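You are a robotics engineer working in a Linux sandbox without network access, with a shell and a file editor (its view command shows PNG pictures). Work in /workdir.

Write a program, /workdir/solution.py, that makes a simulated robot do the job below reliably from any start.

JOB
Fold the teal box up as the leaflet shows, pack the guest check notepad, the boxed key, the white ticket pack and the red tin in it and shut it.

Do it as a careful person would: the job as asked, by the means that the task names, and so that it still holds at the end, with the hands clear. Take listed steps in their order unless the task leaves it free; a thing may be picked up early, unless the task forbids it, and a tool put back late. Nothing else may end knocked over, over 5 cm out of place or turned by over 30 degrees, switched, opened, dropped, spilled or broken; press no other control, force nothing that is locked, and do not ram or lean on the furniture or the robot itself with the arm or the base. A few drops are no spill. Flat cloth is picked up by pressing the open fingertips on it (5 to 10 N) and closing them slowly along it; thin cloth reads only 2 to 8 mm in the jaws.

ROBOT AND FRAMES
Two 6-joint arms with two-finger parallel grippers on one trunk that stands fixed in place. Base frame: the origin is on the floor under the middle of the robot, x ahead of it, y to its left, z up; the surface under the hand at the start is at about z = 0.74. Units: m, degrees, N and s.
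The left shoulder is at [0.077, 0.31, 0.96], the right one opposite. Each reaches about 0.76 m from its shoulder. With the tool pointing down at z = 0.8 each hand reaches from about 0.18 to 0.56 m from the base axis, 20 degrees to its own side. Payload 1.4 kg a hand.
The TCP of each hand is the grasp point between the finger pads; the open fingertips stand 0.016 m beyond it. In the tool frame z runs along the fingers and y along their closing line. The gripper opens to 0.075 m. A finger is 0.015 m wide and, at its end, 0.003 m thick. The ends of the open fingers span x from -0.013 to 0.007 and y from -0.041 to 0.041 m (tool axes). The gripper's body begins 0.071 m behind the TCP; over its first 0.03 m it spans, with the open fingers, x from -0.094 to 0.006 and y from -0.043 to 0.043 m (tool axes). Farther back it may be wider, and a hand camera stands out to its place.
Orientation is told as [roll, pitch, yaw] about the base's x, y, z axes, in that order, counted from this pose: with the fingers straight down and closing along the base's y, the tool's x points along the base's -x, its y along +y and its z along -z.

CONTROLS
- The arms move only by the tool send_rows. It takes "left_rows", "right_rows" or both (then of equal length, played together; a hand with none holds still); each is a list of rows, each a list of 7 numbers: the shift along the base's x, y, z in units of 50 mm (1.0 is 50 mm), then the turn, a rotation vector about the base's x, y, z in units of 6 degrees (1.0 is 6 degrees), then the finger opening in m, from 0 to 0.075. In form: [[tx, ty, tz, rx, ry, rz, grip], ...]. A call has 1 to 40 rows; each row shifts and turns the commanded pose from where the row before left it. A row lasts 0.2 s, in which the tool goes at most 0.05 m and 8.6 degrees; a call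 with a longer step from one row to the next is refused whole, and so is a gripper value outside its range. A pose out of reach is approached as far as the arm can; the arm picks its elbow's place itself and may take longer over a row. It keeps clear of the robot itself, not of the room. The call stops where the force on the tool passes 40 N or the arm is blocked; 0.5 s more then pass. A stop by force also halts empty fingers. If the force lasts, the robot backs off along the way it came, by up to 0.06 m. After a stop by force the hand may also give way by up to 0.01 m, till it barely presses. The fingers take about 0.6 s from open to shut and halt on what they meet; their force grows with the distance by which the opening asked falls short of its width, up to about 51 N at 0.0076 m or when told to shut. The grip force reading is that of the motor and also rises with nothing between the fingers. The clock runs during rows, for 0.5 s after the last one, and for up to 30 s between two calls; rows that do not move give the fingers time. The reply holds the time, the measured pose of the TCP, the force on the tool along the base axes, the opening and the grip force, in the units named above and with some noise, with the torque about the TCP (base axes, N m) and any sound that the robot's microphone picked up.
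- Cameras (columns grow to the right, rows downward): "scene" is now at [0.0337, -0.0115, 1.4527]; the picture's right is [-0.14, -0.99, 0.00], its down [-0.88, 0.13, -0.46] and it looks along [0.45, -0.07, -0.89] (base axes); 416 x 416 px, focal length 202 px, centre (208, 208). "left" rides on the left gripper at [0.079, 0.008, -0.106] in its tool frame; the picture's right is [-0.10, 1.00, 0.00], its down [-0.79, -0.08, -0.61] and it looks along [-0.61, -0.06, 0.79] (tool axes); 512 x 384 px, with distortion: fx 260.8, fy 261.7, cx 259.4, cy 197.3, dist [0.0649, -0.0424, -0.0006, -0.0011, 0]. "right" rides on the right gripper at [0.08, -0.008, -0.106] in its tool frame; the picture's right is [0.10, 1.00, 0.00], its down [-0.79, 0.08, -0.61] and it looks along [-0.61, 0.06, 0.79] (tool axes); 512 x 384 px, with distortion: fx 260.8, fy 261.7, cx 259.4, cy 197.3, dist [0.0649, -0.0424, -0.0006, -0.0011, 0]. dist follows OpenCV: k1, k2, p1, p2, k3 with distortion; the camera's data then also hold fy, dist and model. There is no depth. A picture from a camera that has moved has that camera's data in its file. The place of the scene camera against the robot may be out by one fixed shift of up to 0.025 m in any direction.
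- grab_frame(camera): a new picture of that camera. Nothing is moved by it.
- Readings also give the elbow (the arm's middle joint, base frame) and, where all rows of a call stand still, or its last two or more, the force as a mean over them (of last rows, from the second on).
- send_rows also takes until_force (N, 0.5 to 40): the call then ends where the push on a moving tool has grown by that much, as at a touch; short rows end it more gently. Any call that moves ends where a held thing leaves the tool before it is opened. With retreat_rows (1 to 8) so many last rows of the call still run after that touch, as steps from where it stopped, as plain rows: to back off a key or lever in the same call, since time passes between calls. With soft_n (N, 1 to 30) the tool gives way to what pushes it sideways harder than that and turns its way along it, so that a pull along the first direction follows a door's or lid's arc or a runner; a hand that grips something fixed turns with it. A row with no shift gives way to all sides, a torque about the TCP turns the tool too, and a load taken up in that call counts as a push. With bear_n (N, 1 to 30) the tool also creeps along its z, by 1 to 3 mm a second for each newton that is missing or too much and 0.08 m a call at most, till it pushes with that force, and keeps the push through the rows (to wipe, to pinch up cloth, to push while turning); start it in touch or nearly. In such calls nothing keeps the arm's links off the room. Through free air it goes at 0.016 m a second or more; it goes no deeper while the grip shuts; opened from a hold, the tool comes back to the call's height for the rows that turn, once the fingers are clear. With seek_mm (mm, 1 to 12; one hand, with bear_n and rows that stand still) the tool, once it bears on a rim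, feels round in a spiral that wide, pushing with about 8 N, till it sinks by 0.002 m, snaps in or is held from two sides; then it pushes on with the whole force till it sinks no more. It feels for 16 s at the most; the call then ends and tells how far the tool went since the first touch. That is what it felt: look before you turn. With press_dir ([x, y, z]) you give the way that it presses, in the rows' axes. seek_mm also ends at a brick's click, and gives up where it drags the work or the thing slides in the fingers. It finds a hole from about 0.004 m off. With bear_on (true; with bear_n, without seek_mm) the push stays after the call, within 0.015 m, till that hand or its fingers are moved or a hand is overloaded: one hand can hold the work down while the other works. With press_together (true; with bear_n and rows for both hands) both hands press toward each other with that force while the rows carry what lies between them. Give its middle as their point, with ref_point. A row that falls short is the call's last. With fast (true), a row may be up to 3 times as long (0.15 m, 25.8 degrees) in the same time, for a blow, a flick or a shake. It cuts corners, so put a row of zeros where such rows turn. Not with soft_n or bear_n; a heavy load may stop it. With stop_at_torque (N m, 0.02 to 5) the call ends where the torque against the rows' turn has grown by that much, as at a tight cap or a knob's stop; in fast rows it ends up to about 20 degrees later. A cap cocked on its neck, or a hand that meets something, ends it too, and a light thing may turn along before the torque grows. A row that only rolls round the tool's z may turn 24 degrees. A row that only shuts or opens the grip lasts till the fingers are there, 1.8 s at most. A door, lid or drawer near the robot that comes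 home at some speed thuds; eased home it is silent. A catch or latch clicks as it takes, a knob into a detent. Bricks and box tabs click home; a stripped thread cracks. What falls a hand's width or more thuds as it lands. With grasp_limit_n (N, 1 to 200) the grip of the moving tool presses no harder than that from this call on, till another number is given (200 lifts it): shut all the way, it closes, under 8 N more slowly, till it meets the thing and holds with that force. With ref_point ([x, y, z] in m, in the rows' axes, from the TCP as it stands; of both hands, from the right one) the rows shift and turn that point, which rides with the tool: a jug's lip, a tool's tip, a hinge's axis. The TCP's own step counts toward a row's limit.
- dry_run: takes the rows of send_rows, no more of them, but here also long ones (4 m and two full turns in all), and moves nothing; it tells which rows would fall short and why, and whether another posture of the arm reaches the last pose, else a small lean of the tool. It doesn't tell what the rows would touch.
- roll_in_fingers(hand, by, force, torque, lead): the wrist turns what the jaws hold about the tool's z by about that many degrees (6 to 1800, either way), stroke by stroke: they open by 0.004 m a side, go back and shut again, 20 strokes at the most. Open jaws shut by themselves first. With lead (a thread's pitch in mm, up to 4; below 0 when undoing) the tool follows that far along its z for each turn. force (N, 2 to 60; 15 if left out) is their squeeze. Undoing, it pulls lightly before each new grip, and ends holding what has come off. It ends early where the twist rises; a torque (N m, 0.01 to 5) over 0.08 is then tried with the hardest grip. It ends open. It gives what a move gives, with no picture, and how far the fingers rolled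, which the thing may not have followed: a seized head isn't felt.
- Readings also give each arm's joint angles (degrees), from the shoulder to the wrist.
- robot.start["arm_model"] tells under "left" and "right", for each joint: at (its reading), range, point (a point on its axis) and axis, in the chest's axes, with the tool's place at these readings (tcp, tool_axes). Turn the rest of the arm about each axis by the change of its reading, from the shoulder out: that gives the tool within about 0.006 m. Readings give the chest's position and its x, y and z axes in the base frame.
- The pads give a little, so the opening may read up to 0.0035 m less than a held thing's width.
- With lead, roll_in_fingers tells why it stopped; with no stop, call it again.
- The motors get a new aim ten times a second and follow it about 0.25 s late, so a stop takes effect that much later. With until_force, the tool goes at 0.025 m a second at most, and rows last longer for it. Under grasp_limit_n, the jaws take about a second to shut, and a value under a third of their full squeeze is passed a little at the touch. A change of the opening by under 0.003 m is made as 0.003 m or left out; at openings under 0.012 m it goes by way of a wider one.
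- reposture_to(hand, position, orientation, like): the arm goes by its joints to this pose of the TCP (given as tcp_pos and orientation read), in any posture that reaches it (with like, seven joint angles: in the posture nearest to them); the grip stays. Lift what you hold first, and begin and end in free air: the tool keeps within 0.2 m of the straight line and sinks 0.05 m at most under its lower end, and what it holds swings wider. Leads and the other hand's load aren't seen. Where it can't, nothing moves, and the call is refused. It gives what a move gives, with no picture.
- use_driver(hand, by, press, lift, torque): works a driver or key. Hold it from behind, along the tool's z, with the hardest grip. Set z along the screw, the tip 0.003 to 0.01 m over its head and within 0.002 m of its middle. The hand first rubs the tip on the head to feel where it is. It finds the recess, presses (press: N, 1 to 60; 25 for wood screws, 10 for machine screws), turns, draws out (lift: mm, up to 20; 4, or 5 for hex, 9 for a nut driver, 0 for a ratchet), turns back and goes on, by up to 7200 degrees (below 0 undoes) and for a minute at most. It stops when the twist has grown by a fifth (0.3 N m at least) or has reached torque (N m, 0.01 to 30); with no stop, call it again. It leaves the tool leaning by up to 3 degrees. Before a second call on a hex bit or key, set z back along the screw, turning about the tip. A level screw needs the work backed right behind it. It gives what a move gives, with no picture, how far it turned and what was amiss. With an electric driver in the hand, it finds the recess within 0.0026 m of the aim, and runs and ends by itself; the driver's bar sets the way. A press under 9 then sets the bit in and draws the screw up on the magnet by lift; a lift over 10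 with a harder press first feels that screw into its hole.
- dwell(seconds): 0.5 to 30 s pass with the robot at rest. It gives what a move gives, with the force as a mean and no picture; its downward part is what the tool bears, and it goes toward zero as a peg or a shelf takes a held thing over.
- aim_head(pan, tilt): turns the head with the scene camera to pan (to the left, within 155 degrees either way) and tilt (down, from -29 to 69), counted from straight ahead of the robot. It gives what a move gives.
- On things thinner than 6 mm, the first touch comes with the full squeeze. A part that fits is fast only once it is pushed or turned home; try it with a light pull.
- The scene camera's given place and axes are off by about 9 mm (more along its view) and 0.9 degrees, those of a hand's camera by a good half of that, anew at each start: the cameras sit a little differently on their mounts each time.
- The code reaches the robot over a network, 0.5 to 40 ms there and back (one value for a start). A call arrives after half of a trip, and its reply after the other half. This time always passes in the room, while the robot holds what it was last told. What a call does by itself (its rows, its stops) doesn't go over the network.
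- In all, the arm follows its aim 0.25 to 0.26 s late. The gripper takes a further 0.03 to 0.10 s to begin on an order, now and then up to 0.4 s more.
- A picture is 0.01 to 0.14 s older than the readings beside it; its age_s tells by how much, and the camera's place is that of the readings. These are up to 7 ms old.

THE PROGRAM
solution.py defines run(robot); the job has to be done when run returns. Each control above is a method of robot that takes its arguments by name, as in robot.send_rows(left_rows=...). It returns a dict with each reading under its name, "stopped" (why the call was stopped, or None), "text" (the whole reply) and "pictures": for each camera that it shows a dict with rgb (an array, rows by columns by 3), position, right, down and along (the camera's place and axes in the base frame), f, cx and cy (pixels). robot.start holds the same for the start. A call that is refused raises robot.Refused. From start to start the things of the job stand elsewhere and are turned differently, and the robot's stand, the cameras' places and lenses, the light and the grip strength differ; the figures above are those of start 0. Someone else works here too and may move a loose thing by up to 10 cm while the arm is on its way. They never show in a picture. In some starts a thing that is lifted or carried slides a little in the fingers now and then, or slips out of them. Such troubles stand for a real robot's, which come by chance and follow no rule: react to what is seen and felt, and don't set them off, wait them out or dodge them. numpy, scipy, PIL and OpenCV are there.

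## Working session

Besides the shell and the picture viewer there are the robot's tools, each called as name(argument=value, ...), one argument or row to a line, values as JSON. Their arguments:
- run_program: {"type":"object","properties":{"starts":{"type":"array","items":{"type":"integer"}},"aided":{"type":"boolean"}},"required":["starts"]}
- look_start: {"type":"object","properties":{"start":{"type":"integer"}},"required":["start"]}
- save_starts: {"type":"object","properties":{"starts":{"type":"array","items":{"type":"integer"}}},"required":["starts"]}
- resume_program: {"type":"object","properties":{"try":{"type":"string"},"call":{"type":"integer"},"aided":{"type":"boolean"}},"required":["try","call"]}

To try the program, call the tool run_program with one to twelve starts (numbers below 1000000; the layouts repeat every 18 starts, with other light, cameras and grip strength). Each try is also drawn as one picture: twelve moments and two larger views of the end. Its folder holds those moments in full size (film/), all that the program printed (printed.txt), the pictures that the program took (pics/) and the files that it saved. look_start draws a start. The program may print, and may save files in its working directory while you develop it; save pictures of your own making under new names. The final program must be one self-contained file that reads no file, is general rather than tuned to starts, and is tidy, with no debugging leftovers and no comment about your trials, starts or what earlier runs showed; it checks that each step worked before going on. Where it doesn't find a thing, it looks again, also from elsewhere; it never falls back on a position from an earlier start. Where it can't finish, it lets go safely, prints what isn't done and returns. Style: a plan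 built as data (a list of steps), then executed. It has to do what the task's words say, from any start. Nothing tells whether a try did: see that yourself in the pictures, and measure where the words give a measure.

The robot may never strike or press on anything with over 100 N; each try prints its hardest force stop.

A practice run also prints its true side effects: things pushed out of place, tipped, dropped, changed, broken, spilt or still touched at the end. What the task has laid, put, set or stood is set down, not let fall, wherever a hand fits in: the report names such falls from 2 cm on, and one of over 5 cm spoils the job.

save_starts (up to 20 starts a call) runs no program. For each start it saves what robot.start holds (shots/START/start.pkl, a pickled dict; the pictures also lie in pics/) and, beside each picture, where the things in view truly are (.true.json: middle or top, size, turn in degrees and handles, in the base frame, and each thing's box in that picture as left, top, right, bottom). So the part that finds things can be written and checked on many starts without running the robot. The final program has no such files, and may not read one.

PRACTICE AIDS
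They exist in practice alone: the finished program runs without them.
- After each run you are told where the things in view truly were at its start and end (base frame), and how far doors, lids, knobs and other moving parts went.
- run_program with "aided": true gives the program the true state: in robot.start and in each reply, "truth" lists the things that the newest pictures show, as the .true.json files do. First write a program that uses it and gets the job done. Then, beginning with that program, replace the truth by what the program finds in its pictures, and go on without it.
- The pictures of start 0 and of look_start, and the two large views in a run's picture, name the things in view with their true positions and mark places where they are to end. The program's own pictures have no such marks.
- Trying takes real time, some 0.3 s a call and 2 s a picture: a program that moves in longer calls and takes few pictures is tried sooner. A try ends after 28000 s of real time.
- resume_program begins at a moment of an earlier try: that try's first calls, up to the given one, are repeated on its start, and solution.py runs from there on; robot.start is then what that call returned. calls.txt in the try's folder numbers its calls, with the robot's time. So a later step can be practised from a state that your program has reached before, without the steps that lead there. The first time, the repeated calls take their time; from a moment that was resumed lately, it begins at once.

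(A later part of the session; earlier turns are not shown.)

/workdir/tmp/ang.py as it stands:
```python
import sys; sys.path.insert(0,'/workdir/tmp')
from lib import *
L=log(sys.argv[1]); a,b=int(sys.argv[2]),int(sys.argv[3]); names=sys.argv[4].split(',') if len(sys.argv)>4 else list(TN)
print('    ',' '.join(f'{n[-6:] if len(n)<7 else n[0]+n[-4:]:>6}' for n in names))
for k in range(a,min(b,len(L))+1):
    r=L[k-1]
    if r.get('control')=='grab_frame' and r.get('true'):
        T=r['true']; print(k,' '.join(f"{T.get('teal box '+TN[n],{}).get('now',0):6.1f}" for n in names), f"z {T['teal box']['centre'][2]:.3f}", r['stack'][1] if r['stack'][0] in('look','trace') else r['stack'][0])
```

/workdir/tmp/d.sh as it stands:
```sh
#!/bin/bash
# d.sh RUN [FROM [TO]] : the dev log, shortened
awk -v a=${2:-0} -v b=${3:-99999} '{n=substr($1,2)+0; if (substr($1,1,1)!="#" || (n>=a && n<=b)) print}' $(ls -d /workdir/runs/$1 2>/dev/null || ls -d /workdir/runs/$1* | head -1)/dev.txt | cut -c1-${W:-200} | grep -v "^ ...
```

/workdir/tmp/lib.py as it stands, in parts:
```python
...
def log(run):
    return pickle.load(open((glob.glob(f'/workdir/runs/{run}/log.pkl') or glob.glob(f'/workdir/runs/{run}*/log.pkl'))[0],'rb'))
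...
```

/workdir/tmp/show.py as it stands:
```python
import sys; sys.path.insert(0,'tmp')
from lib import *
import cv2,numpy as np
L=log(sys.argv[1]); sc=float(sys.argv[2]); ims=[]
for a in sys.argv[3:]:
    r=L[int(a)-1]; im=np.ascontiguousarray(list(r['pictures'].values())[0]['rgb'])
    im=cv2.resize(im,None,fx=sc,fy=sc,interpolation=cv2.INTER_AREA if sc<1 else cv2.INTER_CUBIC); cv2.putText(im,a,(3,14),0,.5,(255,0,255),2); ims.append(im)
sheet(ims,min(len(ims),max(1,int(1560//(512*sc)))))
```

run_program(
  starts=[27,33,37,44,49,52],
  aided=true,
)

```text
start 27: the program ran to its end; ended at 1223 s after 749 calls; force stops 0; side effects: none; picture: runs/074_start27/film.png
truly, at the start (base frame, m): teal box middle [0.486, -0.332, 0.741], turned 38.0 degrees; guest check notepad middle [0.552, 0.13, 0.748], turned -171.0 degrees; teal box inside top [0.485, -0.331, 0.742], turned 38.0 degrees; boxed key middle [0.4, 0.094, 0.748], turned 91.0 degrees; white ticket pack middle [0.681, 0.037, 0.748], turned -118.0 degrees; red tin middle [0.519, 0.012, 0.748], turned -148.0 degrees; teal box left lid wing middle [0.267, -0.244, 0.741], turned to 0.0 degrees (shut 90.0, open 0.0); teal box left back ear middle [0.322, -0.331, 0.741], turned to 0.0 degrees (shut 90.0, open 0.0); teal box lid flap middle [0.305, -0.099, 0.741], turned to 0.0 degrees (shut 90.0, open 0.0); teal box lid middle [0.363, -0.174, 0.741], turned to 0.0 degrees (shut 90.0, open 0.0); teal box back wall middle [0.423, -0.252, 0.741], turned to -0.0 degrees (shut 90.0, open 0.0); teal box right lid wing middle [0.454, -0.098, 0.741], turned to 0.0 degrees (shut 90.0, open 0.0); teal box left side middle [0.384, -0.411, 0.741], turned to 0.0 degrees (shut 90.0, open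 0.0); teal box right back ear middle [0.525, -0.173, 0.741], turned to 0.0 degrees (shut 90.0, open 0.0); teal box left front ear middle [0.447, -0.491, 0.741], turned to -0.0 degrees (shut 90.0, open 0.0); teal box right side middle [0.587, -0.253, 0.741], turned to -0.0 degrees (shut 90.0, open 0.0)
truly, at the end (base frame, m): teal box middle [0.457, -0.284, 0.741], turned 23.0 degrees; boxed key middle [0.465, -0.309, 0.75], turned 24.0 degrees; white ticket pack middle [0.41, 0.066, 0.748], turned -152.0 degrees; red tin middle [0.471, 0.139, 0.748], turned -140.0 degrees; teal box lid flap middle [0.346, -0.024, 0.767], turned to 60.9 degrees (shut 90.0, open 0.0); teal box right lid wing middle [0.465, -0.059, 0.767], turned to 93.4 degrees (shut 90.0, open 0.0); teal box lid middle [0.378, -0.1, 0.746], turned to -2.7 degrees (shut 90.0, open 0.0); teal box left lid wing middle [0.287, -0.135, 0.767], turned to 90.7 degrees (shut 90.0, open 0.0); teal box back wall middle [0.417, -0.19, 0.743], turned to 3.6 degrees (shut 90.0, open 0.0); teal box right back ear middle [0.494, -0.187, 0.769], turned to 86.2 degrees (shut 90.0, open 0.0); teal box left back ear middle [0.362, -0.245, 0.768], turned to 88.5 degrees (shut 90.0, open 0.0); teal box right side middle [0.55, -0.244, 0.769], turned to 89.1 degrees (shut 90.0, open 0.0); teal box left side middle [0.364, -0.324, 0.769], turned to 89.8 degrees (shut 90.0, open 0.0); teal box right front ear middle [0.552, -0.322, 0.769], turned to 89.6 degrees (shut 90.0, open 0.0); teal box wall top middle [0.486, -0.351, 0.796], turned to 87.9 degrees (shut 90.0, open 0.0); teal box inner wall middle [0.485, -0.348, 0.769], turned to 91.4 degrees (shut 90.0, open 0.0)
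truly, parts that move: teal box left lid wing turns from 90 (shut) to 0 (open) degrees: 0 at the start, 0 to 153.2 on the way, 90.7 at the end; teal box left back ear turns from 90 (shut) to 0 (open) degrees: 0 at the start, -16.9 to 152.8 on the way, 88.5 at the end; teal box lid flap turns from 90 (shut) to 0 (open) degrees: 0 at the start, 0 to 105 on the way, 60.9 at the end; teal box lid turns from 90 (shut) to 0 (open) degrees: 0 at the start, -2.7 to 8.8 on the way, -2.7 at the end; teal box back wall turns from 90 (shut) to 0 (open) degrees: -0 at the start, -0.8 to 73.1 on the way, 3.6 at the end; teal box right lid wing turns from 90 (shut) to 0 (open) degrees: 0 at the start, 0 to 157 on the way, 93.4 at the end; teal box left side turns from 90 (shut) to 0 (open) degrees: 0 at the start, 0 to 145.3 on the way, 89.8 at the end; teal box right back ear turns from 90 (shut) to 0 (open) degrees: 0 at the start, -10.9 to 149.2 on the way, 86.2 at the end
failed 686 the box does not look as it should
failed 707 the box does not look as it should
failed 728 the box does not look as it should
failed 749 the box does not look as it should
STOPPED in step 14 the box does not look as it should

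start 33: the program ran to its end; ended at 1187 s after 758 calls; force stops 1, the hardest at 40 N; side effects: none; picture: runs/074_start33/film.png
truly, at the start (base frame, m): teal box middle [0.387, -0.188, 0.741], turned -18.0 degrees; guest check notepad middle [0.439, 0.121, 0.75], turned -90.0 degrees; teal box inside top [0.387, -0.186, 0.742], turned -18.0 degrees; boxed key middle [0.315, 0.125, 0.748], turned 63.0 degrees; white ticket pack middle [0.612, 0.144, 0.748], turned 91.0 degrees; red tin middle [0.598, 0.233, 0.748], turned 119.0 degrees; teal box left lid wing middle [0.338, 0.044, 0.741], turned to 0.0 degrees (shut 90.0, open 0.0); teal box back wall middle [0.419, -0.09, 0.741], turned to -0.0 degrees (shut 90.0, open 0.0); teal box left side middle [0.265, -0.147, 0.741], turned to 0.0 degrees (shut 90.0, open 0.0); teal box front wall middle [0.355, -0.285, 0.741], turned to -0.0 degrees (shut 90.0, open 0.0); teal box left back ear middle [0.297, -0.051, 0.741], turned to 0.0 degrees (shut 90.0, open 0.0); teal box left front ear middle [0.233, -0.244, 0.741], turned to 0.0 degrees (shut 90.0, open 0.0); teal box wall top middle [0.346, -0.313, 0.741], turned to -0.0 degrees (shut 90.0, open 0.0); teal box right side middle [0.509, -0.228, 0.741], turned to -0.0 degrees (shut 90.0, open 0.0); teal box lid flap middle [0.479, 0.093, 0.741], turned to -0.0 degrees (shut 90.0, open 0.0); teal box lid middle [0.449, 0.003, 0.741], turned to -0.0 degrees (shut 90.0, open 0.0)
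truly, at the end (base frame, m): red tin middle [0.413, -0.249, 0.766], turned 70.0 degrees; teal box left lid wing middle [0.337, -0.315, 0.773], turned to 92.4 degrees (shut 90.0, open 0.0); teal box left side middle [0.334, -0.319, 0.769], turned to 89.7 degrees (shut 90.0, open 0.0); short divider middle [0.316, -0.625, 0.755], turned -90.0 degrees; teal box wall top middle [0.457, -0.341, 0.796], turned to 86.1 degrees (shut 90.0, open 0.0); short divider middle [0.35, -0.625, 0.755], turned -90.0 degrees; divider rest middle [0.35, -0.625, 0.746], turned -90.0 degrees; teal box lid middle [0.423, -0.271, 0.794], turned to 93.4 degrees (shut 90.0, open 0.0); long divider middle [0.384, -0.625, 0.755], turned -90.0 degrees; teal box inner wall middle [0.455, -0.339, 0.769], turned to 93.1 degrees (shut 90.0, open 0.0); teal box lid flap middle [0.454, -0.336, 0.769], turned to 86.6 degrees (shut 90.0, open 0.0); teal box front wall middle [0.458, -0.343, 0.769], turned to 89.5 degrees (shut 90.0, open 0.0); teal box back wall middle [0.393, -0.208, 0.769], turned to 87.9 degrees (shut 90.0, open 0.0); keepsake box lid middle [0.52, -0.608, 0.756], turned -90.0 degrees; teal box right lid wing middle [0.513, -0.232, 0.773], turned to 90.4 degrees (shut 90.0, open 0.0); teal box right back ear middle [0.459, -0.18, 0.768], turned to 89.5 degrees (shut 90.0, open 0.0)
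truly, parts that move: teal box left lid wing turns from 90 (shut) to 0 (open) degrees: 0 at the start, 0 to 155.9 on the way, 92.4 at the end; teal box back wall turns from 90 (shut) to 0 (open) degrees: -0 at the start, -2.7 to 90.4 on the way, 87.9 at the end; teal box left side turns from 90 (shut) to 0 (open) degrees: 0 at the start, 0 to 143.6 on the way, 89.7 at the end; teal box front wall turns from 90 (shut) to 0 (open) degrees: -0 at the start, -0.5 to 90.5 on the way, 89.5 at the end; teal box left back ear turns from 90 (shut) to 0 (open) degrees: 0 at the start, -11.8 to 152.9 on the way, 90 at the end; teal box left front ear turns from 90 (shut) to 0 (open) degrees: 0 at the start, -0.1 to 152.8 on the way, 89.6 at the end; teal box wall top turns from 90 (shut) to 0 (open) degrees: -0 at the start, -1.3 to 88.3 on the way, 86.1 at the end; teal box right side turns from 90 (shut) to 0 (open) degrees: -0 at the start, -0 to 148.3 on the way, 89.9 at the end
done 758

start 37: the program ran to its end; ended at 1321 s after 830 calls; force stops 1, the hardest at 40 N; side effects: none; picture: runs/074_start37/film.png
truly, at the start (base frame, m): teal box middle [0.343, -0.285, 0.741], turned 16.0 degrees; guest check notepad middle [0.361, 0.087, 0.749], turned -176.0 degrees; teal box inside top [0.342, -0.284, 0.742], turned 16.0 degrees; boxed key middle [0.237, 0.056, 0.75], turned -81.0 degrees; white ticket pack middle [0.497, 0.046, 0.748], turned 26.0 degrees; red tin middle [0.491, -0.046, 0.748], turned -142.0 degrees; teal box back wall middle [0.314, -0.187, 0.741], turned to -0.0 degrees (shut 90.0, open 0.0); teal box left back ear middle [0.191, -0.223, 0.741], turned to 0.0 degrees (shut 90.0, open 0.0); teal box left side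 middle [0.219, -0.321, 0.741], turned to -0.0 degrees (shut 90.0, open 0.0); teal box right back ear middle [0.437, -0.152, 0.741], turned to 0.0 degrees (shut 90.0, open 0.0); teal box lid middle [0.287, -0.092, 0.741], turned to -0.0 degrees (shut 90.0, open 0.0); teal box right side middle [0.466, -0.249, 0.741], turned to 0.0 degrees (shut 90.0, open 0.0); teal box lid flap middle [0.26, -0.001, 0.741], turned to -0.0 degrees (shut 90.0, open 0.0); teal box front wall middle [0.371, -0.383, 0.741], turned to -0.0 degrees (shut 90.0, open 0.0); teal box left lid wing middle [0.171, -0.122, 0.741], turned to 0.0 degrees (shut 90.0, open 0.0); teal box wall top middle [0.379, -0.412, 0.741], turned to -0.0 degrees (shut 90.0, open 0.0)
truly, at the end (base frame, m): white ticket pack middle [0.383, -0.421, 0.766], turned -76.0 degrees; teal box left lid wing middle [0.281, -0.418, 0.775], turned to 91.8 degrees (shut 90.0, open 0.0); teal box left side middle [0.277, -0.421, 0.769], turned to 89.4 degrees (shut 90.0, open 0.0); teal box lid middle [0.374, -0.39, 0.796], turned to 91.8 degrees (shut 90.0, open 0.0); teal box wall top middle [0.394, -0.466, 0.796], turned to 88.4 degrees (shut 90.0, open 0.0); teal box lid flap middle [0.392, -0.46, 0.773], turned to 88.0 degrees (shut 90.0, open 0.0); teal box inner wall middle [0.393, -0.463, 0.769], turned to 90.8 degrees (shut 90.0, open 0.0); teal box front wall middle [0.394, -0.468, 0.769], turned to 89.5 degrees (shut 90.0, open 0.0); teal box back wall middle [0.357, -0.322, 0.769], turned to 87.8 degrees (shut 90.0, open 0.0); teal box right lid wing middle [0.47, -0.37, 0.775], turned to 89.8 degrees (shut 90.0, open 0.0); teal box right side middle [0.473, -0.37, 0.769], turned to 90.0 degrees (shut 90.0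, open 0.0); short divider middle [0.266, -0.725, 0.755], turned -90.0 degrees; short divider middle [0.3, -0.725, 0.755], turned -90.0 degrees; long divider middle [0.334, -0.725, 0.755], turned -90.0 degrees; divider rest middle [0.3, -0.725, 0.746], turned -90.0 degrees; keepsake box lid middle [0.47, -0.708, 0.756], turned -90.0 degrees
truly, parts that move: teal box back wall turns from 90 (shut) to 0 (open) degrees: -0 at the start, -0.6 to 90.4 on the way, 87.8 at the end; teal box left back ear turns from 90 (shut) to 0 (open) degrees: 0 at the start, -13.4 to 152.6 on the way, 90 at the end; teal box left side turns from 90 (shut) to 0 (open) degrees: -0 at the start, -0 to 144.4 on the way, 89.4 at the end; teal box right back ear turns from 90 (shut) to 0 (open) degrees: 0 at the start, -16 to 149.6 on the way, 87.6 at the end; teal box lid turns from 90 (shut) to 0 (open) degrees: -0 at the start, -1.3 to 91.8 on the way, 91.8 at the end; teal box right side turns from 90 (shut) to 0 (open) degrees: 0 at the start, 0 to 145.2 on the way, 90 at the end; teal box lid flap turns from 90 (shut) to 0 (open) degrees: -0 at the start, -0 to 109.7 on the way, 88 at the end; teal box front wall turns from 90 (shut) to 0 (open) degrees: -0 at the start, -0.2 to 90.5 on the way, 89.5 at the end
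done 830

start 44: the program ran to its end; ended at 922 s after 576 calls; force stops 2, the hardest at 42 N; side effects: order box roll is still touched; order box inner is still touched; order box flap is still touched; picture: runs/074_start44/film.png
truly, at the start (base frame, m): teal box middle [0.376, -0.389, 0.741], turned 2.0 degrees; guest check notepad middle [0.379, 0.043, 0.748], turned 139.0 degrees; teal box inside top [0.376, -0.388, 0.742], turned 2.0 degrees; boxed key middle [0.616, 0.057, 0.748], turned 48.0 degrees; white ticket pack middle [0.5, 0.131, 0.748], turned -98.0 degrees; red tin middle [0.517, -0.064, 0.748], turned 4.0 degrees; teal box left back ear middle [0.245, -0.292, 0.741], turned to 0.0 degrees (shut 90.0, open 0.0); teal box back wall middle [0.373, -0.287, 0.741], turned to -0.0 degrees (shut 90.0, open 0.0); teal box left lid wing middle [0.251, -0.189, 0.741], turned to 0.0 degrees (shut 90.0, open 0.0); teal box left side middle [0.248, -0.394, 0.741], turned to 0.0 degrees (shut 90.0, open 0.0); teal box lid middle [0.37, -0.189, 0.741], turned to 0.0 degrees (shut 90.0, open 0.0); teal box lid flap middle [0.367, -0.094, 0.741], turned to -0.0 degrees (shut 90.0, open 0.0); teal box left front ear middle [0.252, -0.495, 0.741], turned to -0.0 degrees (shut 90.0, open 0.0); teal box right back ear middle [0.501, -0.284, 0.741], turned to 0.0 degrees (shut 90.0, open 0.0); teal box front wall middle [0.38, -0.492, 0.741], turned to -0.0 degrees (shut 90.0, open 0.0); teal box right lid wing middle [0.489, -0.181, 0.741], turned to 0.0 degrees (shut 90.0, open 0.0)
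truly, at the end (base frame, m): teal box middle [0.358, -0.398, 0.741], turned -25.0 degrees; guest check notepad middle [0.382, 0.122, 0.748], turned 89.0 degrees; teal box inside top [0.359, -0.397, 0.742], turned -25.0 degrees; boxed key middle [0.616, 0.057, 0.748], turned 48.0 degrees; white ticket pack middle [0.5, 0.131, 0.748], turned -98.0 degrees; red tin middle [0.445, 0.04, 0.748], turned 12.0 degrees; teal box wall top middle [0.327, -0.464, 0.798], turned to 0.4 degrees (shut 90.0, open 0.0); teal box inner wall middle [0.338, -0.44, 0.795], turned to 100.4 degrees (shut 90.0, open 0.0); teal box lid flap middle [0.483, -0.13, 0.741], turned to -0.0 degrees (shut 90.0, open 0.0); teal box front wall middle [0.327, -0.465, 0.769], turned to 91.4 degrees (shut 90.0, open 0.0); teal box lid middle [0.443, -0.216, 0.741], turned to -0.1 degrees (shut 90.0, open 0.0); teal box left side middle [0.264, -0.354, 0.768], turned to 84.5 degrees (shut 90.0, open 0.0); teal box left lid wing middle [0.337, -0.162, 0.741], turned to 0.1 degrees (shut 90.0, open 0.0); teal box right side middle [0.452, -0.441, 0.768], turned to 85.1 degrees (shut 90.0, open 0.0); teal box left back ear middle [0.321, -0.301, 0.771], turned to 89.6 degrees (shut 90.0, open 0.0); teal box right back ear middle [0.456, -0.363, 0.771], turned to 88.6 degrees (shut 90.0, open 0.0)
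truly, parts that move: teal box left back ear turns from 90 (shut) to 0 (open) degrees: 0 at the start, -0.3 to 152.3 on the way, 89.6 at the end; teal box back wall turns from 90 (shut) to 0 (open) degrees: -0 at the start, -0.9 to 1.1 on the way, -0 at the end; teal box left lid wing turns from 90 (shut) to 0 (open) degrees: 0 at the start, 0 to 0.2 on the way, 0.1 at the end; teal box left side turns from 90 (shut) to 0 (open) degrees: 0 at the start, 0 to 130.8 on the way, 84.5 at the end; teal box lid turns from 90 (shut) to 0 (open) degrees: 0 at the start, -0.1 to 1.3 on the way, -0.1 at the end; teal box lid flap turns from 90 (shut) to 0 (open) degrees: -0 at the start, -0.1 to 0.9 on the way, -0 at the end; teal box left front ear turns from 90 (shut) to 0 (open) degrees: -0 at the start, -0.4 to 152.3 on the way, 100.2 at the end; teal box right back ear turns from 90 (shut) to 0 (open) degrees: 0 at the start, -14.4 to 150.4 on the way, 88.6 at the end
failed 457 the inner wall did not roll over the ears
failed 524 the inner wall did not roll over the ears
failed 550 the inner wall did not roll over the ears
failed 576 the inner wall did not roll over the ears
STOPPED in step 7 the inner wall did not roll over the ears

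start 49: the program ran to its end; ended at 1251 s after 788 calls; force stops 1, the hardest at 40 N; side effects: none; picture: runs/074_start49/film.png
truly, at the start (base frame, m): teal box middle [0.405, -0.343, 0.741], turned 3.0 degrees; guest check notepad middle [0.367, 0.122, 0.748], turned 31.0 degrees; teal box inside top [0.405, -0.342, 0.742], turned 3.0 degrees; boxed key middle [0.257, 0.08, 0.748], turned -89.0 degrees; white ticket pack middle [0.46, 0.024, 0.748], turned -9.0 degrees; red tin middle [0.505, 0.14, 0.748], turned 125.0 degrees; teal box left lid wing middle [0.277, -0.144, 0.741], turned to 0.0 degrees (shut 90.0, open 0.0); teal box left back ear middle [0.272, -0.248, 0.741], turned to 0.0 degrees (shut 90.0, open 0.0); teal box lid flap middle [0.391, -0.048, 0.741], turned to -0.0 degrees (shut 90.0, open 0.0); teal box lid middle [0.396, -0.142, 0.741], turned to 0.0 degrees (shut 90.0, open 0.0); teal box back wall middle [0.4, -0.241, 0.741], turned to -0.0 degrees (shut 90.0, open 0.0); teal box left side middle [0.277, -0.349, 0.741], turned to 0.0 degrees (shut 90.0, open 0.0); teal box right lid wing middle [0.514, -0.133, 0.741], turned to 0.0 degrees (shut 90.0, open 0.0); teal box right back ear middle [0.528, -0.236, 0.741], turned to 0.0 degrees (shut 90.0, open 0.0); teal box left front ear middle [0.282, -0.45, 0.741], turned to -0.0 degrees (shut 90.0, open 0.0); teal box front wall middle [0.41, -0.445, 0.741], turned to -0.0 degrees (shut 90.0, open 0.0)
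truly, at the end (base frame, m): red tin middle [0.347, -0.373, 0.766], turned -92.0 degrees; teal box left lid wing middle [0.257, -0.424, 0.773], turned to 91.3 degrees (shut 90.0, open 0.0); teal box left side middle [0.253, -0.427, 0.769], turned to 89.4 degrees (shut 90.0, open 0.0); teal box lid middle [0.352, -0.405, 0.795], turned to 93.1 degrees (shut 90.0, open 0.0); teal box wall top middle [0.364, -0.482, 0.796], turned to 88.1 degrees (shut 90.0, open 0.0); teal box lid flap middle [0.363, -0.476, 0.77], turned to 86.8 degrees (shut 90.0, open 0.0); teal box inner wall middle [0.364, -0.479, 0.769], turned to 91.2 degrees (shut 90.0, open 0.0); teal box front wall middle [0.365, -0.484, 0.769], turned to 89.5 degrees (shut 90.0, open 0.0); teal box back wall middle [0.341, -0.336, 0.769], turned to 87.9 degrees (shut 90.0, open 0.0); teal box right side middle [0.452, -0.394, 0.769], turned to 91.2 degrees (shut 90.0, open 0.0); short divider middle [0.266, -0.725, 0.755], turned -90.0 degrees; short divider middle [0.3, -0.725, 0.755], turned -90.0 degrees; long divider middle [0.334, -0.725, 0.755], turned -90.0 degrees; divider rest middle [0.3, -0.725, 0.746], turned -90.0 degrees; keepsake box lid middle [0.47, -0.708, 0.756], turned -90.0 degrees
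truly, parts that move: teal box left lid wing turns from 90 (shut) to 0 (open) degrees: 0 at the start, 0 to 156 on the way, 91.3 at the end; teal box left back ear turns from 90 (shut) to 0 (open) degrees: 0 at the start, -21.1 to 152.3 on the way, 90 at the end; teal box lid flap turns from 90 (shut) to 0 (open) degrees: -0 at the start, -0.1 to 112.7 on the way, 86.8 at the end; teal box lid turns from 90 (shut) to 0 (open) degrees: 0 at the start, -1.4 to 93.1 on the way, 93.1 at the end; teal box back wall turns from 90 (shut) to 0 (open) degrees: -0 at the start, -0.8 to 90.4 on the way, 87.9 at the end; teal box left side turns from 90 (shut) to 0 (open) degrees: 0 at the start, 0 to 146.7 on the way, 89.4 at the end; teal box right lid wing turns from 90 (shut) to 0 (open) degrees: 0 at the start, 0 to 158.6 on the way, 94.7 at the end; teal box right back ear turns from 90 (shut) to 0 (open) degrees: 0 at the start, -10.6 to 151 on the way, 88.4 at the end
done 788

start 52: the program ran to its end; ended at 1454 s after 970 calls; force stops 0; side effects: none; picture: runs/074_start52/film.png
truly, at the start (base frame, m): teal box middle [0.43, -0.277, 0.741], turned 15.0 degrees; guest check notepad middle [0.46, 0.153, 0.748], turned -28.0 degrees; teal box inside top [0.43, -0.276, 0.742], turned 15.0 degrees; boxed key middle [0.333, 0.161, 0.748], turned -73.0 degrees; white ticket pack middle [0.551, 0.19, 0.748], turned 160.0 degrees; red tin middle [0.67, 0.078, 0.748], turned 168.0 degrees; teal box left lid wing middle [0.263, -0.11, 0.741], turned to 0.0 degrees (shut 90.0, open 0.0); teal box lid middle [0.378, -0.083, 0.741], turned to 0.0 degrees (shut 90.0, open 0.0); teal box lid flap middle [0.354, 0.008, 0.741], turned to -0.0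 degrees (shut 90.0, open 0.0); teal box back wall middle [0.404, -0.178, 0.741], turned to -0.0 degrees (shut 90.0, open 0.0); teal box left back ear middle [0.28, -0.212, 0.741], turned to 0.0 degrees (shut 90.0, open 0.0); teal box right lid wing middle [0.492, -0.049, 0.741], turned to 0.0 degrees (shut 90.0, open 0.0); teal box left side middle [0.306, -0.31, 0.741], turned to 0.0 degrees (shut 90.0, open 0.0); teal box right back ear middle [0.528, -0.146, 0.741], turned to 0.0 degrees (shut 90.0, open 0.0); teal box right side middle [0.554, -0.244, 0.741], turned to 0.0 degrees (shut 90.0, open 0.0); teal box left front ear middle [0.332, -0.408, 0.741], turned to -0.0 degrees (shut 90.0, open 0.0)
truly, at the end (base frame, m): teal box middle [0.471, -0.283, 0.741], turned 18.0 degrees; guest check notepad middle [0.46, 0.153, 0.748], turned -28.0 degrees; teal box inside top [0.471, -0.282, 0.742], turned 18.0 degrees; boxed key middle [0.333, 0.161, 0.748], turned -73.0 degrees; white ticket pack middle [0.551, 0.19, 0.748], turned 160.0 degrees; red tin middle [0.67, 0.078, 0.748], turned 168.0 degrees; teal box right side middle [0.583, -0.248, 0.763], turned to 54.5 degrees (shut 90.0, open 0.0); teal box right back ear middle [0.552, -0.151, 0.763], turned to 0.0 degrees (shut 90.0, open 0.0); teal box right front ear middle [0.613, -0.345, 0.763], turned to -0.1 degrees (shut 90.0, open 0.0); leaflet middle [0.722, -0.191, 0.873], turned -87.0 degrees; teal box back wall middle [0.44, -0.186, 0.741], turned to 0.0 degrees (shut 90.0, open 0.0); teal box front wall middle [0.502, -0.381, 0.741], turned to 0.2 degrees (shut 90.0, open 0.0); teal box right lid wing middle [0.523, -0.053, 0.741], turned to 0.1 degrees (shut 90.0, open 0.0); teal box lid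 middle [0.411, -0.092, 0.741], turned to -0.0 degrees (shut 90.0, open 0.0); teal box left side middle [0.373, -0.315, 0.769], turned to 85.4 degrees (shut 90.0, open 0.0); teal box inner wall middle [0.52, -0.437, 0.741], turned to -0.0 degrees (shut 90.0, open 0.0)
truly, parts that move: teal box left lid wing turns from 90 (shut) to 0 (open) degrees: 0 at the start, 0 to 0.2 on the way, 0.2 at the end; teal box lid turns from 90 (shut) to 0 (open) degrees: 0 at the start, -0.2 to 0.3 on the way, -0 at the end; teal box lid flap turns from 90 (shut) to 0 (open) degrees: -0 at the start, -0 to -0 on the way, 0 at the end; teal box back wall turns from 90 (shut) to 0 (open) degrees: -0 at the start, -0.5 to 0.3 on the way, 0 at the end; teal box left back ear turns from 90 (shut) to 0 (open) degrees: 0 at the start, -21 to 0.4 on the way, -7.1 at the end; teal box right lid wing turns from 90 (shut) to 0 (open) degrees: 0 at the start, 0 to 0.2 on the way, 0.1 at the end; teal box left side turns from 90 (shut) to 0 (open) degrees: 0 at the start, 0 to 146.7 on the way, 85.4 at the end; teal box right back ear turns from 90 (shut) to 0 (open) degrees: 0 at the start, 0 to 0.3 on the way, 0 at the end
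failed 189 the fingers did not get hold of the side+
failed 415 the fingers did not get hold of the side+
failed 586 the fingers did not get hold of the side+
failed 784 the fingers did not get hold of the side+
failed 970 the fingers did not get hold of the side+
STOPPED in step 4 the fingers did not get hold of the side+
```

```bash
cd /workdir; for s in 33 37 49 44; do grep -E "^#[0-9]+ +!" -B2 runs/074_start$s/dev.txt | cut -c1-200; done; echo; W=230 tmp/d.sh 074_start52 0 135 | grep -E "pry|choose|see|climb|plant|slide" | head -30
```

```text
#145  choose the side- right side- along 0.020 slant 0 flip 1 cost 0.6 room 30 merit 8.3
#148   see right (0.394,-0.199,-25) shares [0.8, 0.8] [138, 137] err [-2 -1 -1] side-:13>14/13 front ear+:0>0/-8 back ear+:0>0/-8
#152   ! stop ['climb', 'take_panel', 'fold_panel'] stopped in row 2 (right hand): the force on the tool passed its limit at 40 N (the readings are from after the []
--
#306  choose the front wall right front along -0.010 slant 0 flip -1 cost 0.0 room 99 merit 5.9
#310    front up [-19  76  18  50] lean -34.7 gap 45.0 0.0 F [1 2 1] 0.00 front:88 inner:54 (0.414,-0.222,-10)
#316   ! stop ['roll_inner', 'fold_front', 'carry_out'] stopped in row 2 (right hand): the held thing left the tool; the commanded pose is now the measured one []
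#171  choose the side- right side- along -0.020 slant 0 flip -1 cost 0.6 room 30 merit 6.9
#174   see right (0.393,-0.304,25) shares [0.79, 0.79] [180, 179] err [-1  1  0] side-:13>12/12
#178   ! stop ['climb', 'take_panel', 'fold_panel'] stopped in row 2 (right hand): the force on the tool passed its limit at 40 N (the readings are from after the []
#358  choose the front wall right front along -0.010 slant 0 flip -1 cost 0.0 room 99 merit 10.1
#362    front up [-18  75  19  49] lean -34.5 gap 45.1 0.1 F [2 0 1] 0.04 front:90 inner:53 (0.352,-0.342,-5)
#368   ! stop ['roll_inner', 'fold_front', 'carry_out'] stopped in row 2 (right hand): the held thing left the tool; the commanded pose is now the measured one []
--
#437  choose the wing- right wing- along 0.215 slant 0 flip 1 cost 0.0 room 30 merit 12.0
#440   see right (0.314,-0.395,-25) shares [0.91, 0.9] [65, 64] err [-5 -1 -1] wing-:13>14/14
#444   ! stop ['climb', 'take_panel', 'fold_panel'] stopped in row 3 (right hand): the force on the tool passed its limit at 40 N (the readings are from after the []
#176   see right (0.409,-0.356,24) shares [0.78]  err [ 0 -1  0] 
#180    side- pinned [-40   1  35   2] lean 0.5 gap 75.0 0.0 F [ 1  0 18] 0.67 
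#181   ! stop ['overbend', 'fold_panel', 'fold_side'] stopped in row 2 (right hand): the force on the tool passed its limit at 40 N (the readings are from after the []
--
#443  choose the front wall right front along -0.010 slant 0 flip -1 cost 0.0 room 99 merit 8.6
#447    front up [-17  78  20  52] lean -34.9 gap 45.1 0.0 F [2 0 0] -0.01 front:88 inner:52 side-:77 (0.341,-0.360,-10)
#455   ! stop ['roll_inner', 'fold_front', 'carry_out'] stopped in row 2 (right hand): the force on the tool passed its limit at 42 N (the readings are from after the []

#41  choose the side+ right side+ along 0.000 slant 0 flip -1 cost 0.0 room 30 merit 11.3
#44   see right (0.428,-0.278,15) shares [0.83]  err [-2 -1  0] 
#47    side+ planted [-14   0  61  -2] lean -1.7 gap 75.0 0.0 F [ 2  1 16] 0.65 
#53    side+ pry | 2 -14 68 6 20 | 4 -15 68 7 21 | 12 -15 66 8 17 | 21 -5 15 0 8 [-5  1  8  6] lean 21.3 gap 14.7 0.1 F [-1 -1  8] 0.01 side+:7 (0.437,-0.275,16)
#54  choose the side+ right side+ along 0.000 slant 0 flip -1 cost 0.0 room 30 merit 11.3
#57   see right (0.438,-0.275,16) shares [0.8]  err [0 0 0] 
#60    side+ planted [-16   0  59  -3] lean -2.0 gap 75.0 0.1 F [ 0  0 14] 0.48 
#67    side+ pry | 2 -13 65 5 20 | 4 -10 61 9 20 | 12 -5 52 15 16 | 24 -3 48 8 10 | 30 -4 48 8 7 [-4  2 38 27] lean 30.2 gap 48.5 8.1 F [ 4 -1  7] 0.16 side+:41 (0.437,-0.275,16)
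#68  choose the side+ right side+ along 0.020 slant 0 flip -1 cost 0.6 room 30 merit 9.7
#71   see right (0.435,-0.275,16) shares [0.8]  err [-2  0  0] side+:0>0/14
#74    side+ planted [-15   0  59  -3] lean -1.8 gap 74.5 0.0 F [-1  1 15] 0.55 
#81    side+ pry | 2 -13 65 5 19 | 4 -12 63 7 20 | 12 -5 51 8 16 | 24 -5 48 9 12 | 30 -5 48 9 8 [-5  2 37 26] lean 29.8 gap 48.5 9.3 F [4 0 8] 0.20 side+:48 (0.434,-0.275,16)
#82  choose the side+ right side+ along 0.000 slant 0 flip -1 cost 0.0 room 30 merit 10.6
#85   see right (0.432,-0.275,16) shares [0.78]  err [-2  0  0] side+:0>0/19
#88    side+ planted [-17   0  58  -3] lean -1.9 gap 75.0 0.1 F [ 0  0 16] 0.50 
#95    side+ pry | 2 -14 66 7 20 | 4 -13 64 9 20 | 12 -4 50 14 16 | 24 -5 49 10 10 | 29 -6 48 9 8 [-6  1 37 25] lean 29.4 gap 48.5 9.1 F [3 0 8] 0.19 side+:52 (0.432,-0.274,17)
#96  choose the side+ right side+ along 0.000 slant 0 flip -1 cost 0.0 room 30 merit 10.9
#99   see right (0.430,-0.276,17) shares [0.8]  err [-2 -1  0] side+:0>0/22
#102    side+ planted [-16   0  59  -3] lean -2.0 gap 75.0 0.0 F [-1  0 15] 0.34 
#109    side+ pry | 2 -10 60 12 20 | 4 -10 60 10 20 | 12 -4 48 15 16 | 24 -4 47 11 11 | 30 -5 47 9 9 [-5  1 36 24] lean 29.8 gap 46.7 8.8 F [2 1 9] 0.20 side+:57 (0.430,-0.273,17)
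#110  choose the side+ right side+ along 0.000 slant 0 flip -1 cost 0.0 room 30 merit 11.3
#113   see right (0.427,-0.275,16) shares [0.77]  err [-3  0 -1] side+:0>-0/25
#116    side+ planted [-15   0  59  -2] lean -1.7 gap 74.5 0.0 F [ 1  0 16] 0.55 
#123    side+ pry | 2 -8 56 8 21 | 4 -8 56 6 21 | 12 -4 47 4 16 | 24 -4 46 10 12 | 30 -4 46 8 10 [-4  1 35 24] lean 30.2 gap 45.5 8.4 F [ 2  0 10] 0.21 side+:61 (0.429,-0.273,17)
#124  choose the side+ right side+ along 0.000 slant 0 flip -1 cost 0.0 room 30 merit 11.5
#127   see right (0.425,-0.274,16) shares [0.76]  err [-4  0 -1] side+:0>-0/28
#130    side+ planted [-16   0  59  -2] lean -1.7 gap 75.0 0.2 F [-1  0 15] 0.52 
#134    side+ pry | 1 -9 47 4 20 | 2 -9 36 2 21 [-9 -1 27  1] lean 2.5 gap 36.0 1.9 F [ 0  1 21] 0.48 side+:63 (0.430,-0.272,17)
#135  choose the side+ right side+ along 0.000 slant 0 flip -1 cost 0.0 room 30 merit 11.8
```

```bash
cd /workdir; cat > tmp/rd.py <<'E'
import sys; sys.path.insert(0,'/workdir/tmp')
from lib import *
import numpy as np
L=log(sys.argv[1]); h=sys.argv[4] if len(sys.argv)>4 else 'right'
for n in range(int(sys.argv[2]),int(sys.argv[3])+1):
    r=L[n-1]
    if r['control']=='grab_frame': continue
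    R=np.array(r['args'].get(h+'_rows',[[0]*7]))
    print(n,r['control'][:4],len(R),'cmd',(R[:,:3].sum(0)*50).round().astype(int),round(R[-1,6]*1000),'at',(np.array(r[h+'_tcp_pos'])*1000).round().astype(int),np.round(r[h+'_orientation']).astype(int),'F',np.round(r[h+'_contact_force']).astype(int),round(r[h+'_finger_gap']*1000,1),r[h+'_grip_force'],(r['stopped'] or '')[11:20])
E
python3 tmp/rd.py 074_start33 149 158; W=200 tmp/d.sh 074_start33 153 175; python3 tmp/rd.py 074_start37 175 182;  python3 tmp/rd.py 074_start49 441 447; python3 tmp/rd.py 074_start44 177 186; grep -hE "(wing.|side.):(92|87)>" runs/074*/dev.txt | grep -E "shares \[[0-9.]+, [0-9.]+\] " | sed -E 's/.*\] err/err/' | cut -c1-100
```

```text
149 send 2 cmd [ -2   2 -59] 75 at [ 285 -135  768] [ 2  2 61] F [0 0 2] 74.9 0.1 
150 send 3 cmd [ 0  0 -9] 75 at [ 285 -135  757] [ 2  2 60] F [-1 -2  2] 74.9 0.1 
151 send 3 cmd [-7  0 -8] 75 at [ 285 -135  756] [ 2  2 60] F [-2 -1  8] 74.9 0.1 
152 send 3 cmd [ 5 -1  0] 47 at [ 286 -136  758] [ 2  2 61] F [-2 -2  1] 50.2 0.1 row 2 (ri
153 repo 1 cmd [0 0 0] 0 at [ 286 -135  758] [ 2  2 61] F [-1  0  0] 50.2 0.0 
154 send 7 cmd [ 20 -11  29] 0 at [ 314 -147  799] [ 2  1 61] F [0 0 8] 2.3 14.6 
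155 send 1 cmd [0 0 0] 0 at [ 316 -148  799] [ 1  1 60] F [1 0 8] 1.0 51.0 
156 send 1 cmd [0 0 0] 0 at [ 316 -148  799] [ 1  1 60] F [1 0 8] 1.0 50.8 
158 send 7 cmd [ 50 -14  -5] 0 at [ 350 -159  799] [34  3 60] F [-1  1  6] 1.0 50.9 
#157    side- climbed [-7 44 -6 44] lean -1.8 gap 1.0 50.8 F [-1  0  8] 0.16 side-:87 front ear+:-8 back ear+:-8 (0.407,-0.203,-25)
#160    side- held [-27  37 -26  38] lean 30.7 gap 1.0 51.2 F [1 0 5] -0.05 side-:121 front ear+:-8 back ear+:-8 (0.407,-0.203,-25)
#163  choose the side- right side- along 0.020 slant 0 flip 1 cost 0.6 room 30 merit 8.3
#166   see right (0.400,-0.204,-25) shares [0.83]  err [-4 -1  0] front ear+:0>0/-8 back ear+:0>0/-8
#170    side- pinned [-38   0  37   1] lean 0.9 gap 74.6 0.3 F [ 0  1 15] 0.65 
175 send 2 cmd [ -2  -2 -58] 75 at [ 288 -380  769] [  1   0 -67] F [0 2 1] 74.6 0.0 
176 send 3 cmd [ 0  0 -9] 75 at [ 288 -381  760] [  1   0 -67] F [1 0 1] 74.6 0.1 
177 send 3 cmd [-8 -2 -7] 75 at [ 285 -382  756] [  1  -1 -67] F [0 0 5] 74.6 0.1 
178 send 3 cmd [7 0 1] 47 at [ 288 -380  759] [  2   0 -67] F [-1  0  0] 50.8 0.0 row 2 (ri
179 repo 1 cmd [0 0 0] 0 at [ 288 -380  759] [  2   0 -67] F [0 0 0] 50.8 0.1 
180 send 7 cmd [20 11 29] 0 at [ 314 -368  798] [  1   0 -67] F [-1 -1  8] 3.0 8.1 
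181 send 1 cmd [0 0 0] 0 at [ 318 -368  798] [  2   0 -67] F [0 1 7] 1.0 54.8 
182 send 1 cmd [0 0 0] 0 at [ 318 -368  798] [  2   0 -67] F [0 1 7] 1.0 54.9 
441 send 2 cmd [ -4   1 -58] 75 at [ 292 -142  768] [-2 -1 65] F [0 0 1] 74.6 0.0 
442 send 3 cmd [ 0  0 -9] 75 at [ 292 -143  759] [-2  0 65] F [-1  0  0] 74.6 0.1 
443 send 3 cmd [-7  1 -8] 75 at [ 290 -142  758] [-2 -1 65] F [ 0 -1  5] 74.6 0.0 
444 send 3 cmd [ 8 -2  1] 40 at [ 295 -144  759] [-3  0 65] F [ 2  0 -1] 44.8 0.0 row 3 (ri
445 repo 1 cmd [0 0 0] 0 at [ 294 -144  759] [-2  0 65] F [ 0  0 -1] 44.8 0.1 
446 send 7 cmd [ 19 -12  23] 0 at [ 319 -155  792] [-3  0 65] F [-1  0  6] 2.6 7.3 
447 send 1 cmd [0 0 0] 0 at [ 321 -156  792] [-3  0 64] F [-1  0  7] 1.0 58.0 
177 send 3 cmd [ 21  12 -42] 75 at [ 313 -401  785] [  1   2 -66] F [-1  0  2] 75.0 0.0 
178 send 1 cmd [ 10   4 -16] 75 at [ 322 -395  767] [  0   2 -66] F [-3  0  2] 75.0 0.1 
179 send 3 cmd [ 0  0 -9] 75 at [ 324 -396  759] [  1   2 -66] F [0 0 0] 75.0 0.0 
180 send 4 cmd [-30  -4 -24] 75 at [ 323 -397  758] [  0   2 -66] F [ 0 -1 18] 75.0 0.0 
181 send 7 cmd [84 16 -9] 37 at [ 330 -393  760] [  2   2 -66] F [ 1 -1  0] 58.2 0.1 row 2 (ri
182 repo 1 cmd [0 0 0] 0 at [ 330 -393  760] [  2   2 -66] F [ 0  0 -1] 61.2 0.0 
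183 send 6 cmd [ 55  13 -39] 31 at [ 347 -387  767] [-41   3 -67] F [-5 -2 13] 30.6 0.0 
184 send 2 cmd [0 0 0] 26 at [ 348 -387  766] [-41   3 -66] F [-3 -1 11] 26.2 0.0 
185 send 2 cmd [0 0 0] 21 at [ 350 -386  764] [-41   2 -67] F [-2 -1 11] 21.2 0.0 
186 send 2 cmd [0 0 0] 17 at [ 351 -386  763] [-40   2 -67] F [-2 -1 10] 17.0 0.1 
err [-4  0 -1] side-:87>86/86
err [-3  1 -1] side+:87>84/85
err [-4  0  0] wing-:92>91/92 back ear-:91>89/82
err [-2  2  0] back ear-:91>91/82 wing+:92>93/94
err [-2  0  0] side+:87>87/87 front ear+:0>-0/-8 back ear+:0>-0/-8
err [-2  0  0] side-:87>84/85 front ear+:0>0/-8 back ear+:0>-0/-8
err [-6 -2 -1] wing-:92>94/93
err [-3  1  0] wing+:92>90/91
err [-1  0  0] side+:87>87/86
err [0 1 0] side-:87>85/86
err [-1  0  0] wing-:92>92/93
err [ 0 -1  0] wing+:92>90/90
err [-2  1  0] side+:87>88/86
err [-1  1  0] side-:87>87/76
err [0 1 0] inner:13>10/10 side-:87>87/76
err [-3  1  0] side+:87>88/85
err [-2  1  0] side-:87>88/87
err [-4 -1  0] wing-:92>93/92
err [-4  1 -1] wing+:92>94/95
err [-2  1  0] side-:87>86/87 side+:0>0/49
```

```bash
cd /workdir; grep -h "swept" runs/074*/dev.txt | sed -E 's/ +/ /g; s/\(.*//' | cut -c1-100; W=200 tmp/d.sh 074_start27 590 712 | cut -c1-200; python3 - <<'E'
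import sys; sys.path.insert(0,'tmp')
from lib import *
for s in (33,37,49,44): print(s, log(f'074_start{s}')[100]['after']['table']['front'])
E
```

```text
#87 side- swept [-33 1 -21 11] lean 39.4 gap 15.6 2.6 F [ 0 1 16] -0.16 side-:145 front ear-:-17 bac
#162 side+ swept [-42 -1 -26 11] lean 38.0 gap 19.7 2.2 F [0 1 8] -0.09 side+:143 front ear+:-11 bac
#419 wing- swept [-32 1 -22 8] lean 38.1 gap 11.9 7.0 F [ 0 2 13] -0.18 wing-:153 back ear-:82 
#485 wing+ swept [-36 0 -26 7] lean 37.4 gap 11.9 8.2 F [ 1 1 12] -0.25 back ear-:82 wing+:157 
#115 side+ swept [-36 0 -24 10] lean 38.2 gap 15.1 2.0 F [ 2 1 12] -0.26 side+:148 front ear+:-24 ba
#178 side- swept [-32 0 -19 11] lean 39.9 gap 17.4 1.9 F [ 2 -1 12] -0.16 side-:144 back ear-:-12 fr
#407 wing- swept [-33 1 -23 8] lean 37.6 gap 12.2 5.6 F [ 0 0 19] -0.15 wing-:156 back ear+:87 
#503 wing+ swept [-31 0 -22 7] lean 37.7 gap 11.7 4.7 F [ 2 0 12] -0.26 wing+:152 back ear+:87 
#127 side+ swept [-43 -2 -28 10] lean 37.8 gap 19.4 2.0 F [ 0 0 11] -0.17 side+:145 front ear+:-16 b
#204 side- swept [-31 1 -19 11] lean 39.9 gap 15.8 2.6 F [ 2 0 11] -0.16 side-:144 front ear-:-13 ba
#517 wing- swept [-31 1 -22 8] lean 39.0 gap 11.8 4.3 F [ 1 -1 11] -0.20 wing-:155 
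#592 wing+ swept [-34 -1 -25 6] lean 37.2 gap 11.8 3.0 F [ 0 0 11] -0.19 wing+:151 
#113 side+ swept [-42 0 -27 12] lean 37.7 gap 19.8 2.1 F [ 1 1 12] -0.19 side+:145 front ear+:-14 ba
#192 side- swept [-30 1 -26 5] lean 39.1 gap 5.3 1.7 F [ 1 1 10] -0.12 side-:131 
#114 side+ swept [-41 -1 -25 12] lean 37.8 gap 20.8 1.5 F [ 2 1 11] -0.13 side+:143 front ear+:-11 b
#189 side- swept [-34 1 -21 12] lean 39.4 gap 17.0 3.6 F [ 0 1 12] -0.19 side-:147 front ear-:-21 ba
#472 wing- swept [-32 2 -24 9] lean 38.6 gap 11.2 14.8 F [ 0 -1 13] -0.37 wing-:155 
#550 wing+ swept [-36 -1 -27 6] lean 37.0 gap 11.5 18.3 F [ 2 -1 12] -0.39 wing+:158 
#247 side- swept [-34 2 -21 12] lean 39.5 gap 16.5 2.0 F [ 1 1 13] -0.17 side-:147 front ear-:-21 ba
#590   spot guest check notepad right (0.492,-0.040,118) 1.53 (0.471,-0.228,162) 0.55 true (0.495,-0.037,-61) z 0.740
#597   see right (0.439,-0.287,43) shares [0.63]  err [-3  1  0] 
#603   spot guest check notepad right (0.553,-0.239,42) 0.35 (0.415,-0.266,44) 1.61 true (0.417,-0.267,43) z 0.742
#603 STEP 13 pack the boxed key t=946
#605   see (0.440,-0.285,45) shares [0.72]  err [0 0 0] 
#605  arrange lay_ready (0.440,-0.285,45) worth 5.4 best 12.0 (0.455,-0.280,25) gain 6.2
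#605  slide right side- along 0.000 slant 0 flip -1 cost 0.0 room 99 (0.440,-0.285,45) -> (0.455,-0.280,25)
#608   see right (0.439,-0.286,45) shares [0.61]  err [-2  1  0] 
#616   see right (0.454,-0.280,26) shares [0.52]  err [-3  0  1] 
#616  arrange lay_ready (0.454,-0.280,26) worth 12.0 best 12.0 (0.455,-0.280,25) gain -0.0
#618   spot boxed key scene (0.397,0.096,90) 1.59 (0.500,-0.324,18) -0.13 true (0.400,0.095,91) z 0.740
#618  carry boxed key left 10 cost 2.0 room 99 merit 23.9 (0.397,0.096,90) -> (0.465,0.040,150)
#620   spot boxed key left (0.397,0.100,90) 1.38 (0.391,-0.288,174) 1.05 true (0.400,0.095,91) z 0.740
#630   spot boxed key left (0.461,0.044,150) 1.50 (0.433,-0.345,110) 0.50 true (0.466,0.043,150) z 0.740
#630  carry boxed key right -10 cost 2.0 room 99 merit 7.5 (0.461,0.044,150) -> (0.465,-0.303,26)
#633   spot boxed key right (0.459,0.043,150) 1.59 (0.466,-0.205,116) 0.37 true (0.466,0.043,150) z 0.740
#640   see right (0.453,-0.280,25) shares [0.55]  err [-3  1 -1] 
#646   spot boxed key right (0.588,-0.176,120) 0.34 (0.463,-0.307,26) 1.42 true (0.465,-0.305,25) z 0.742
#646 STEP 14 pack the white ticket pack t=1026
#648   see (0.455,-0.280,26) shares [0.58]  err [-2  1  1] 
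#649   spot white ticket pack scene (0.685,0.037,150) 1.66 (0.462,-0.229,118) 0.36 true (0.681,0.037,-28) z 0.740
#649  choose the white ticket pack left  cost 0.4 room 11 merit 8.3
#651   spot white ticket pack left (0.673,0.033,152) 1.37 (0.459,-0.297,-8) 0.25 true (0.681,0.037,-28) z 0.740
#658   spot white ticket pack scene (0.543,0.117,150) 1.56 (0.462,-0.229,118) 0.31 true (0.540,0.115,-28) z 0.740
#658  carry white ticket pack left 20 cost 4.0 room 99 merit 26.3 (0.543,0.117,150) -> (0.415,0.065,120)
#660   spot white ticket pack left (0.532,0.117,152) 1.36 (0.500,-0.201,112) 0.54 true (0.540,0.115,-28) z 0.740
#670   spot white ticket pack left (0.410,0.069,120) 1.50 (0.357,-0.276,76) 0.56 true (0.415,0.069,-61) z 0.740
#670  carry white ticket pack right 10 cost 2.0 room 99 merit 5.0 (0.410,0.069,120) -> (0.466,-0.303,-154)
#673   spot white ticket pack right (0.413,0.066,118) 1.52 (0.362,-0.288,88) 0.54 true (0.415,0.069,-61) z 0.740
#680   see right (0.455,-0.283,24) shares [0.38]  err [-2  1  0] back:27>27/12
#680   see right (0.455,-0.283,24) shares [0.38]  err [-2  1  0] back:27>27/12
#686   spot white ticket pack right (0.411,0.066,118) 1.50 (0.383,-0.331,88) 0.54 true (0.414,0.067,-61) z 0.740
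#686 FAILED the box does not look as it should
#690   see (0.453,-0.284,24) shares [0.46]  err [-4  1  0] back:27>27/10
#691   see (0.453,-0.284,24) shares [0.47]  err [-4  1  0] back:27>27/10
#692   spot white ticket pack scene (0.415,0.068,116) 1.57 (0.465,-0.233,118) 0.26 true (0.414,0.067,-61) z 0.740
#692  carry white ticket pack right 10 cost 3.0 room 99 merit 2.8 (0.415,0.068,116) -> (0.463,-0.307,-156)
#694   spot white ticket pack right (0.412,0.064,118) 1.48 (0.525,-0.228,94) 0.43 true (0.414,0.067,-61) z 0.740
#701   see right (0.455,-0.284,23) shares [0.37]  err [-2  1  0] back:27>27/6
#701   see right (0.455,-0.284,23) shares [0.37]  err [-2  1  0] back:27>27/6
#707   spot white ticket pack right (0.411,0.063,118) 1.49 (0.385,-0.299,88) 0.53 true (0.414,0.065,-62) z 0.740
#707 FAILED the box does not look as it should
#711   see (0.453,-0.284,24) shares [0.45]  err [-4  1  1] back:27>27/5
#712   see (0.453,-0.284,24) shares [0.46]  err [-4  1  1] back:27>27/5
33 0.245
37 0.22000000000000003
49 0.21500000000000002
44 0.25
```

```bash
cd /workdir; python3 tmp/ang.py 074_start27 570 712 back lid flap | cut -c1-150 | awk 'NR%2==0' | head -40; python3 tmp/show.py 074_start27 1 670 673 679 680 686 690
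```

```text
571   25.1 z 0.741 observe
574   25.2 z 0.741 observe
577   25.2 z 0.741 spot
590   25.0 z 0.741 spot
597   25.0 z 0.741 observe
605   24.1 z 0.741 observe
608   24.1 z 0.741 observe
616   25.2 z 0.741 observe
620   25.2 z 0.741 spot
633   25.2 z 0.741 spot
640   25.2 z 0.741 observe
648   25.1 z 0.741 observe
651   25.1 z 0.741 spot
660   25.1 z 0.741 spot
673   25.1 z 0.741 spot
680   11.6 z 0.741 observe
690    9.8 z 0.741 observe
692    9.8 z 0.741 overviews
700    5.9 z 0.741 observe
707    5.2 z 0.741 spot
712    5.2 z 0.741 observe
```

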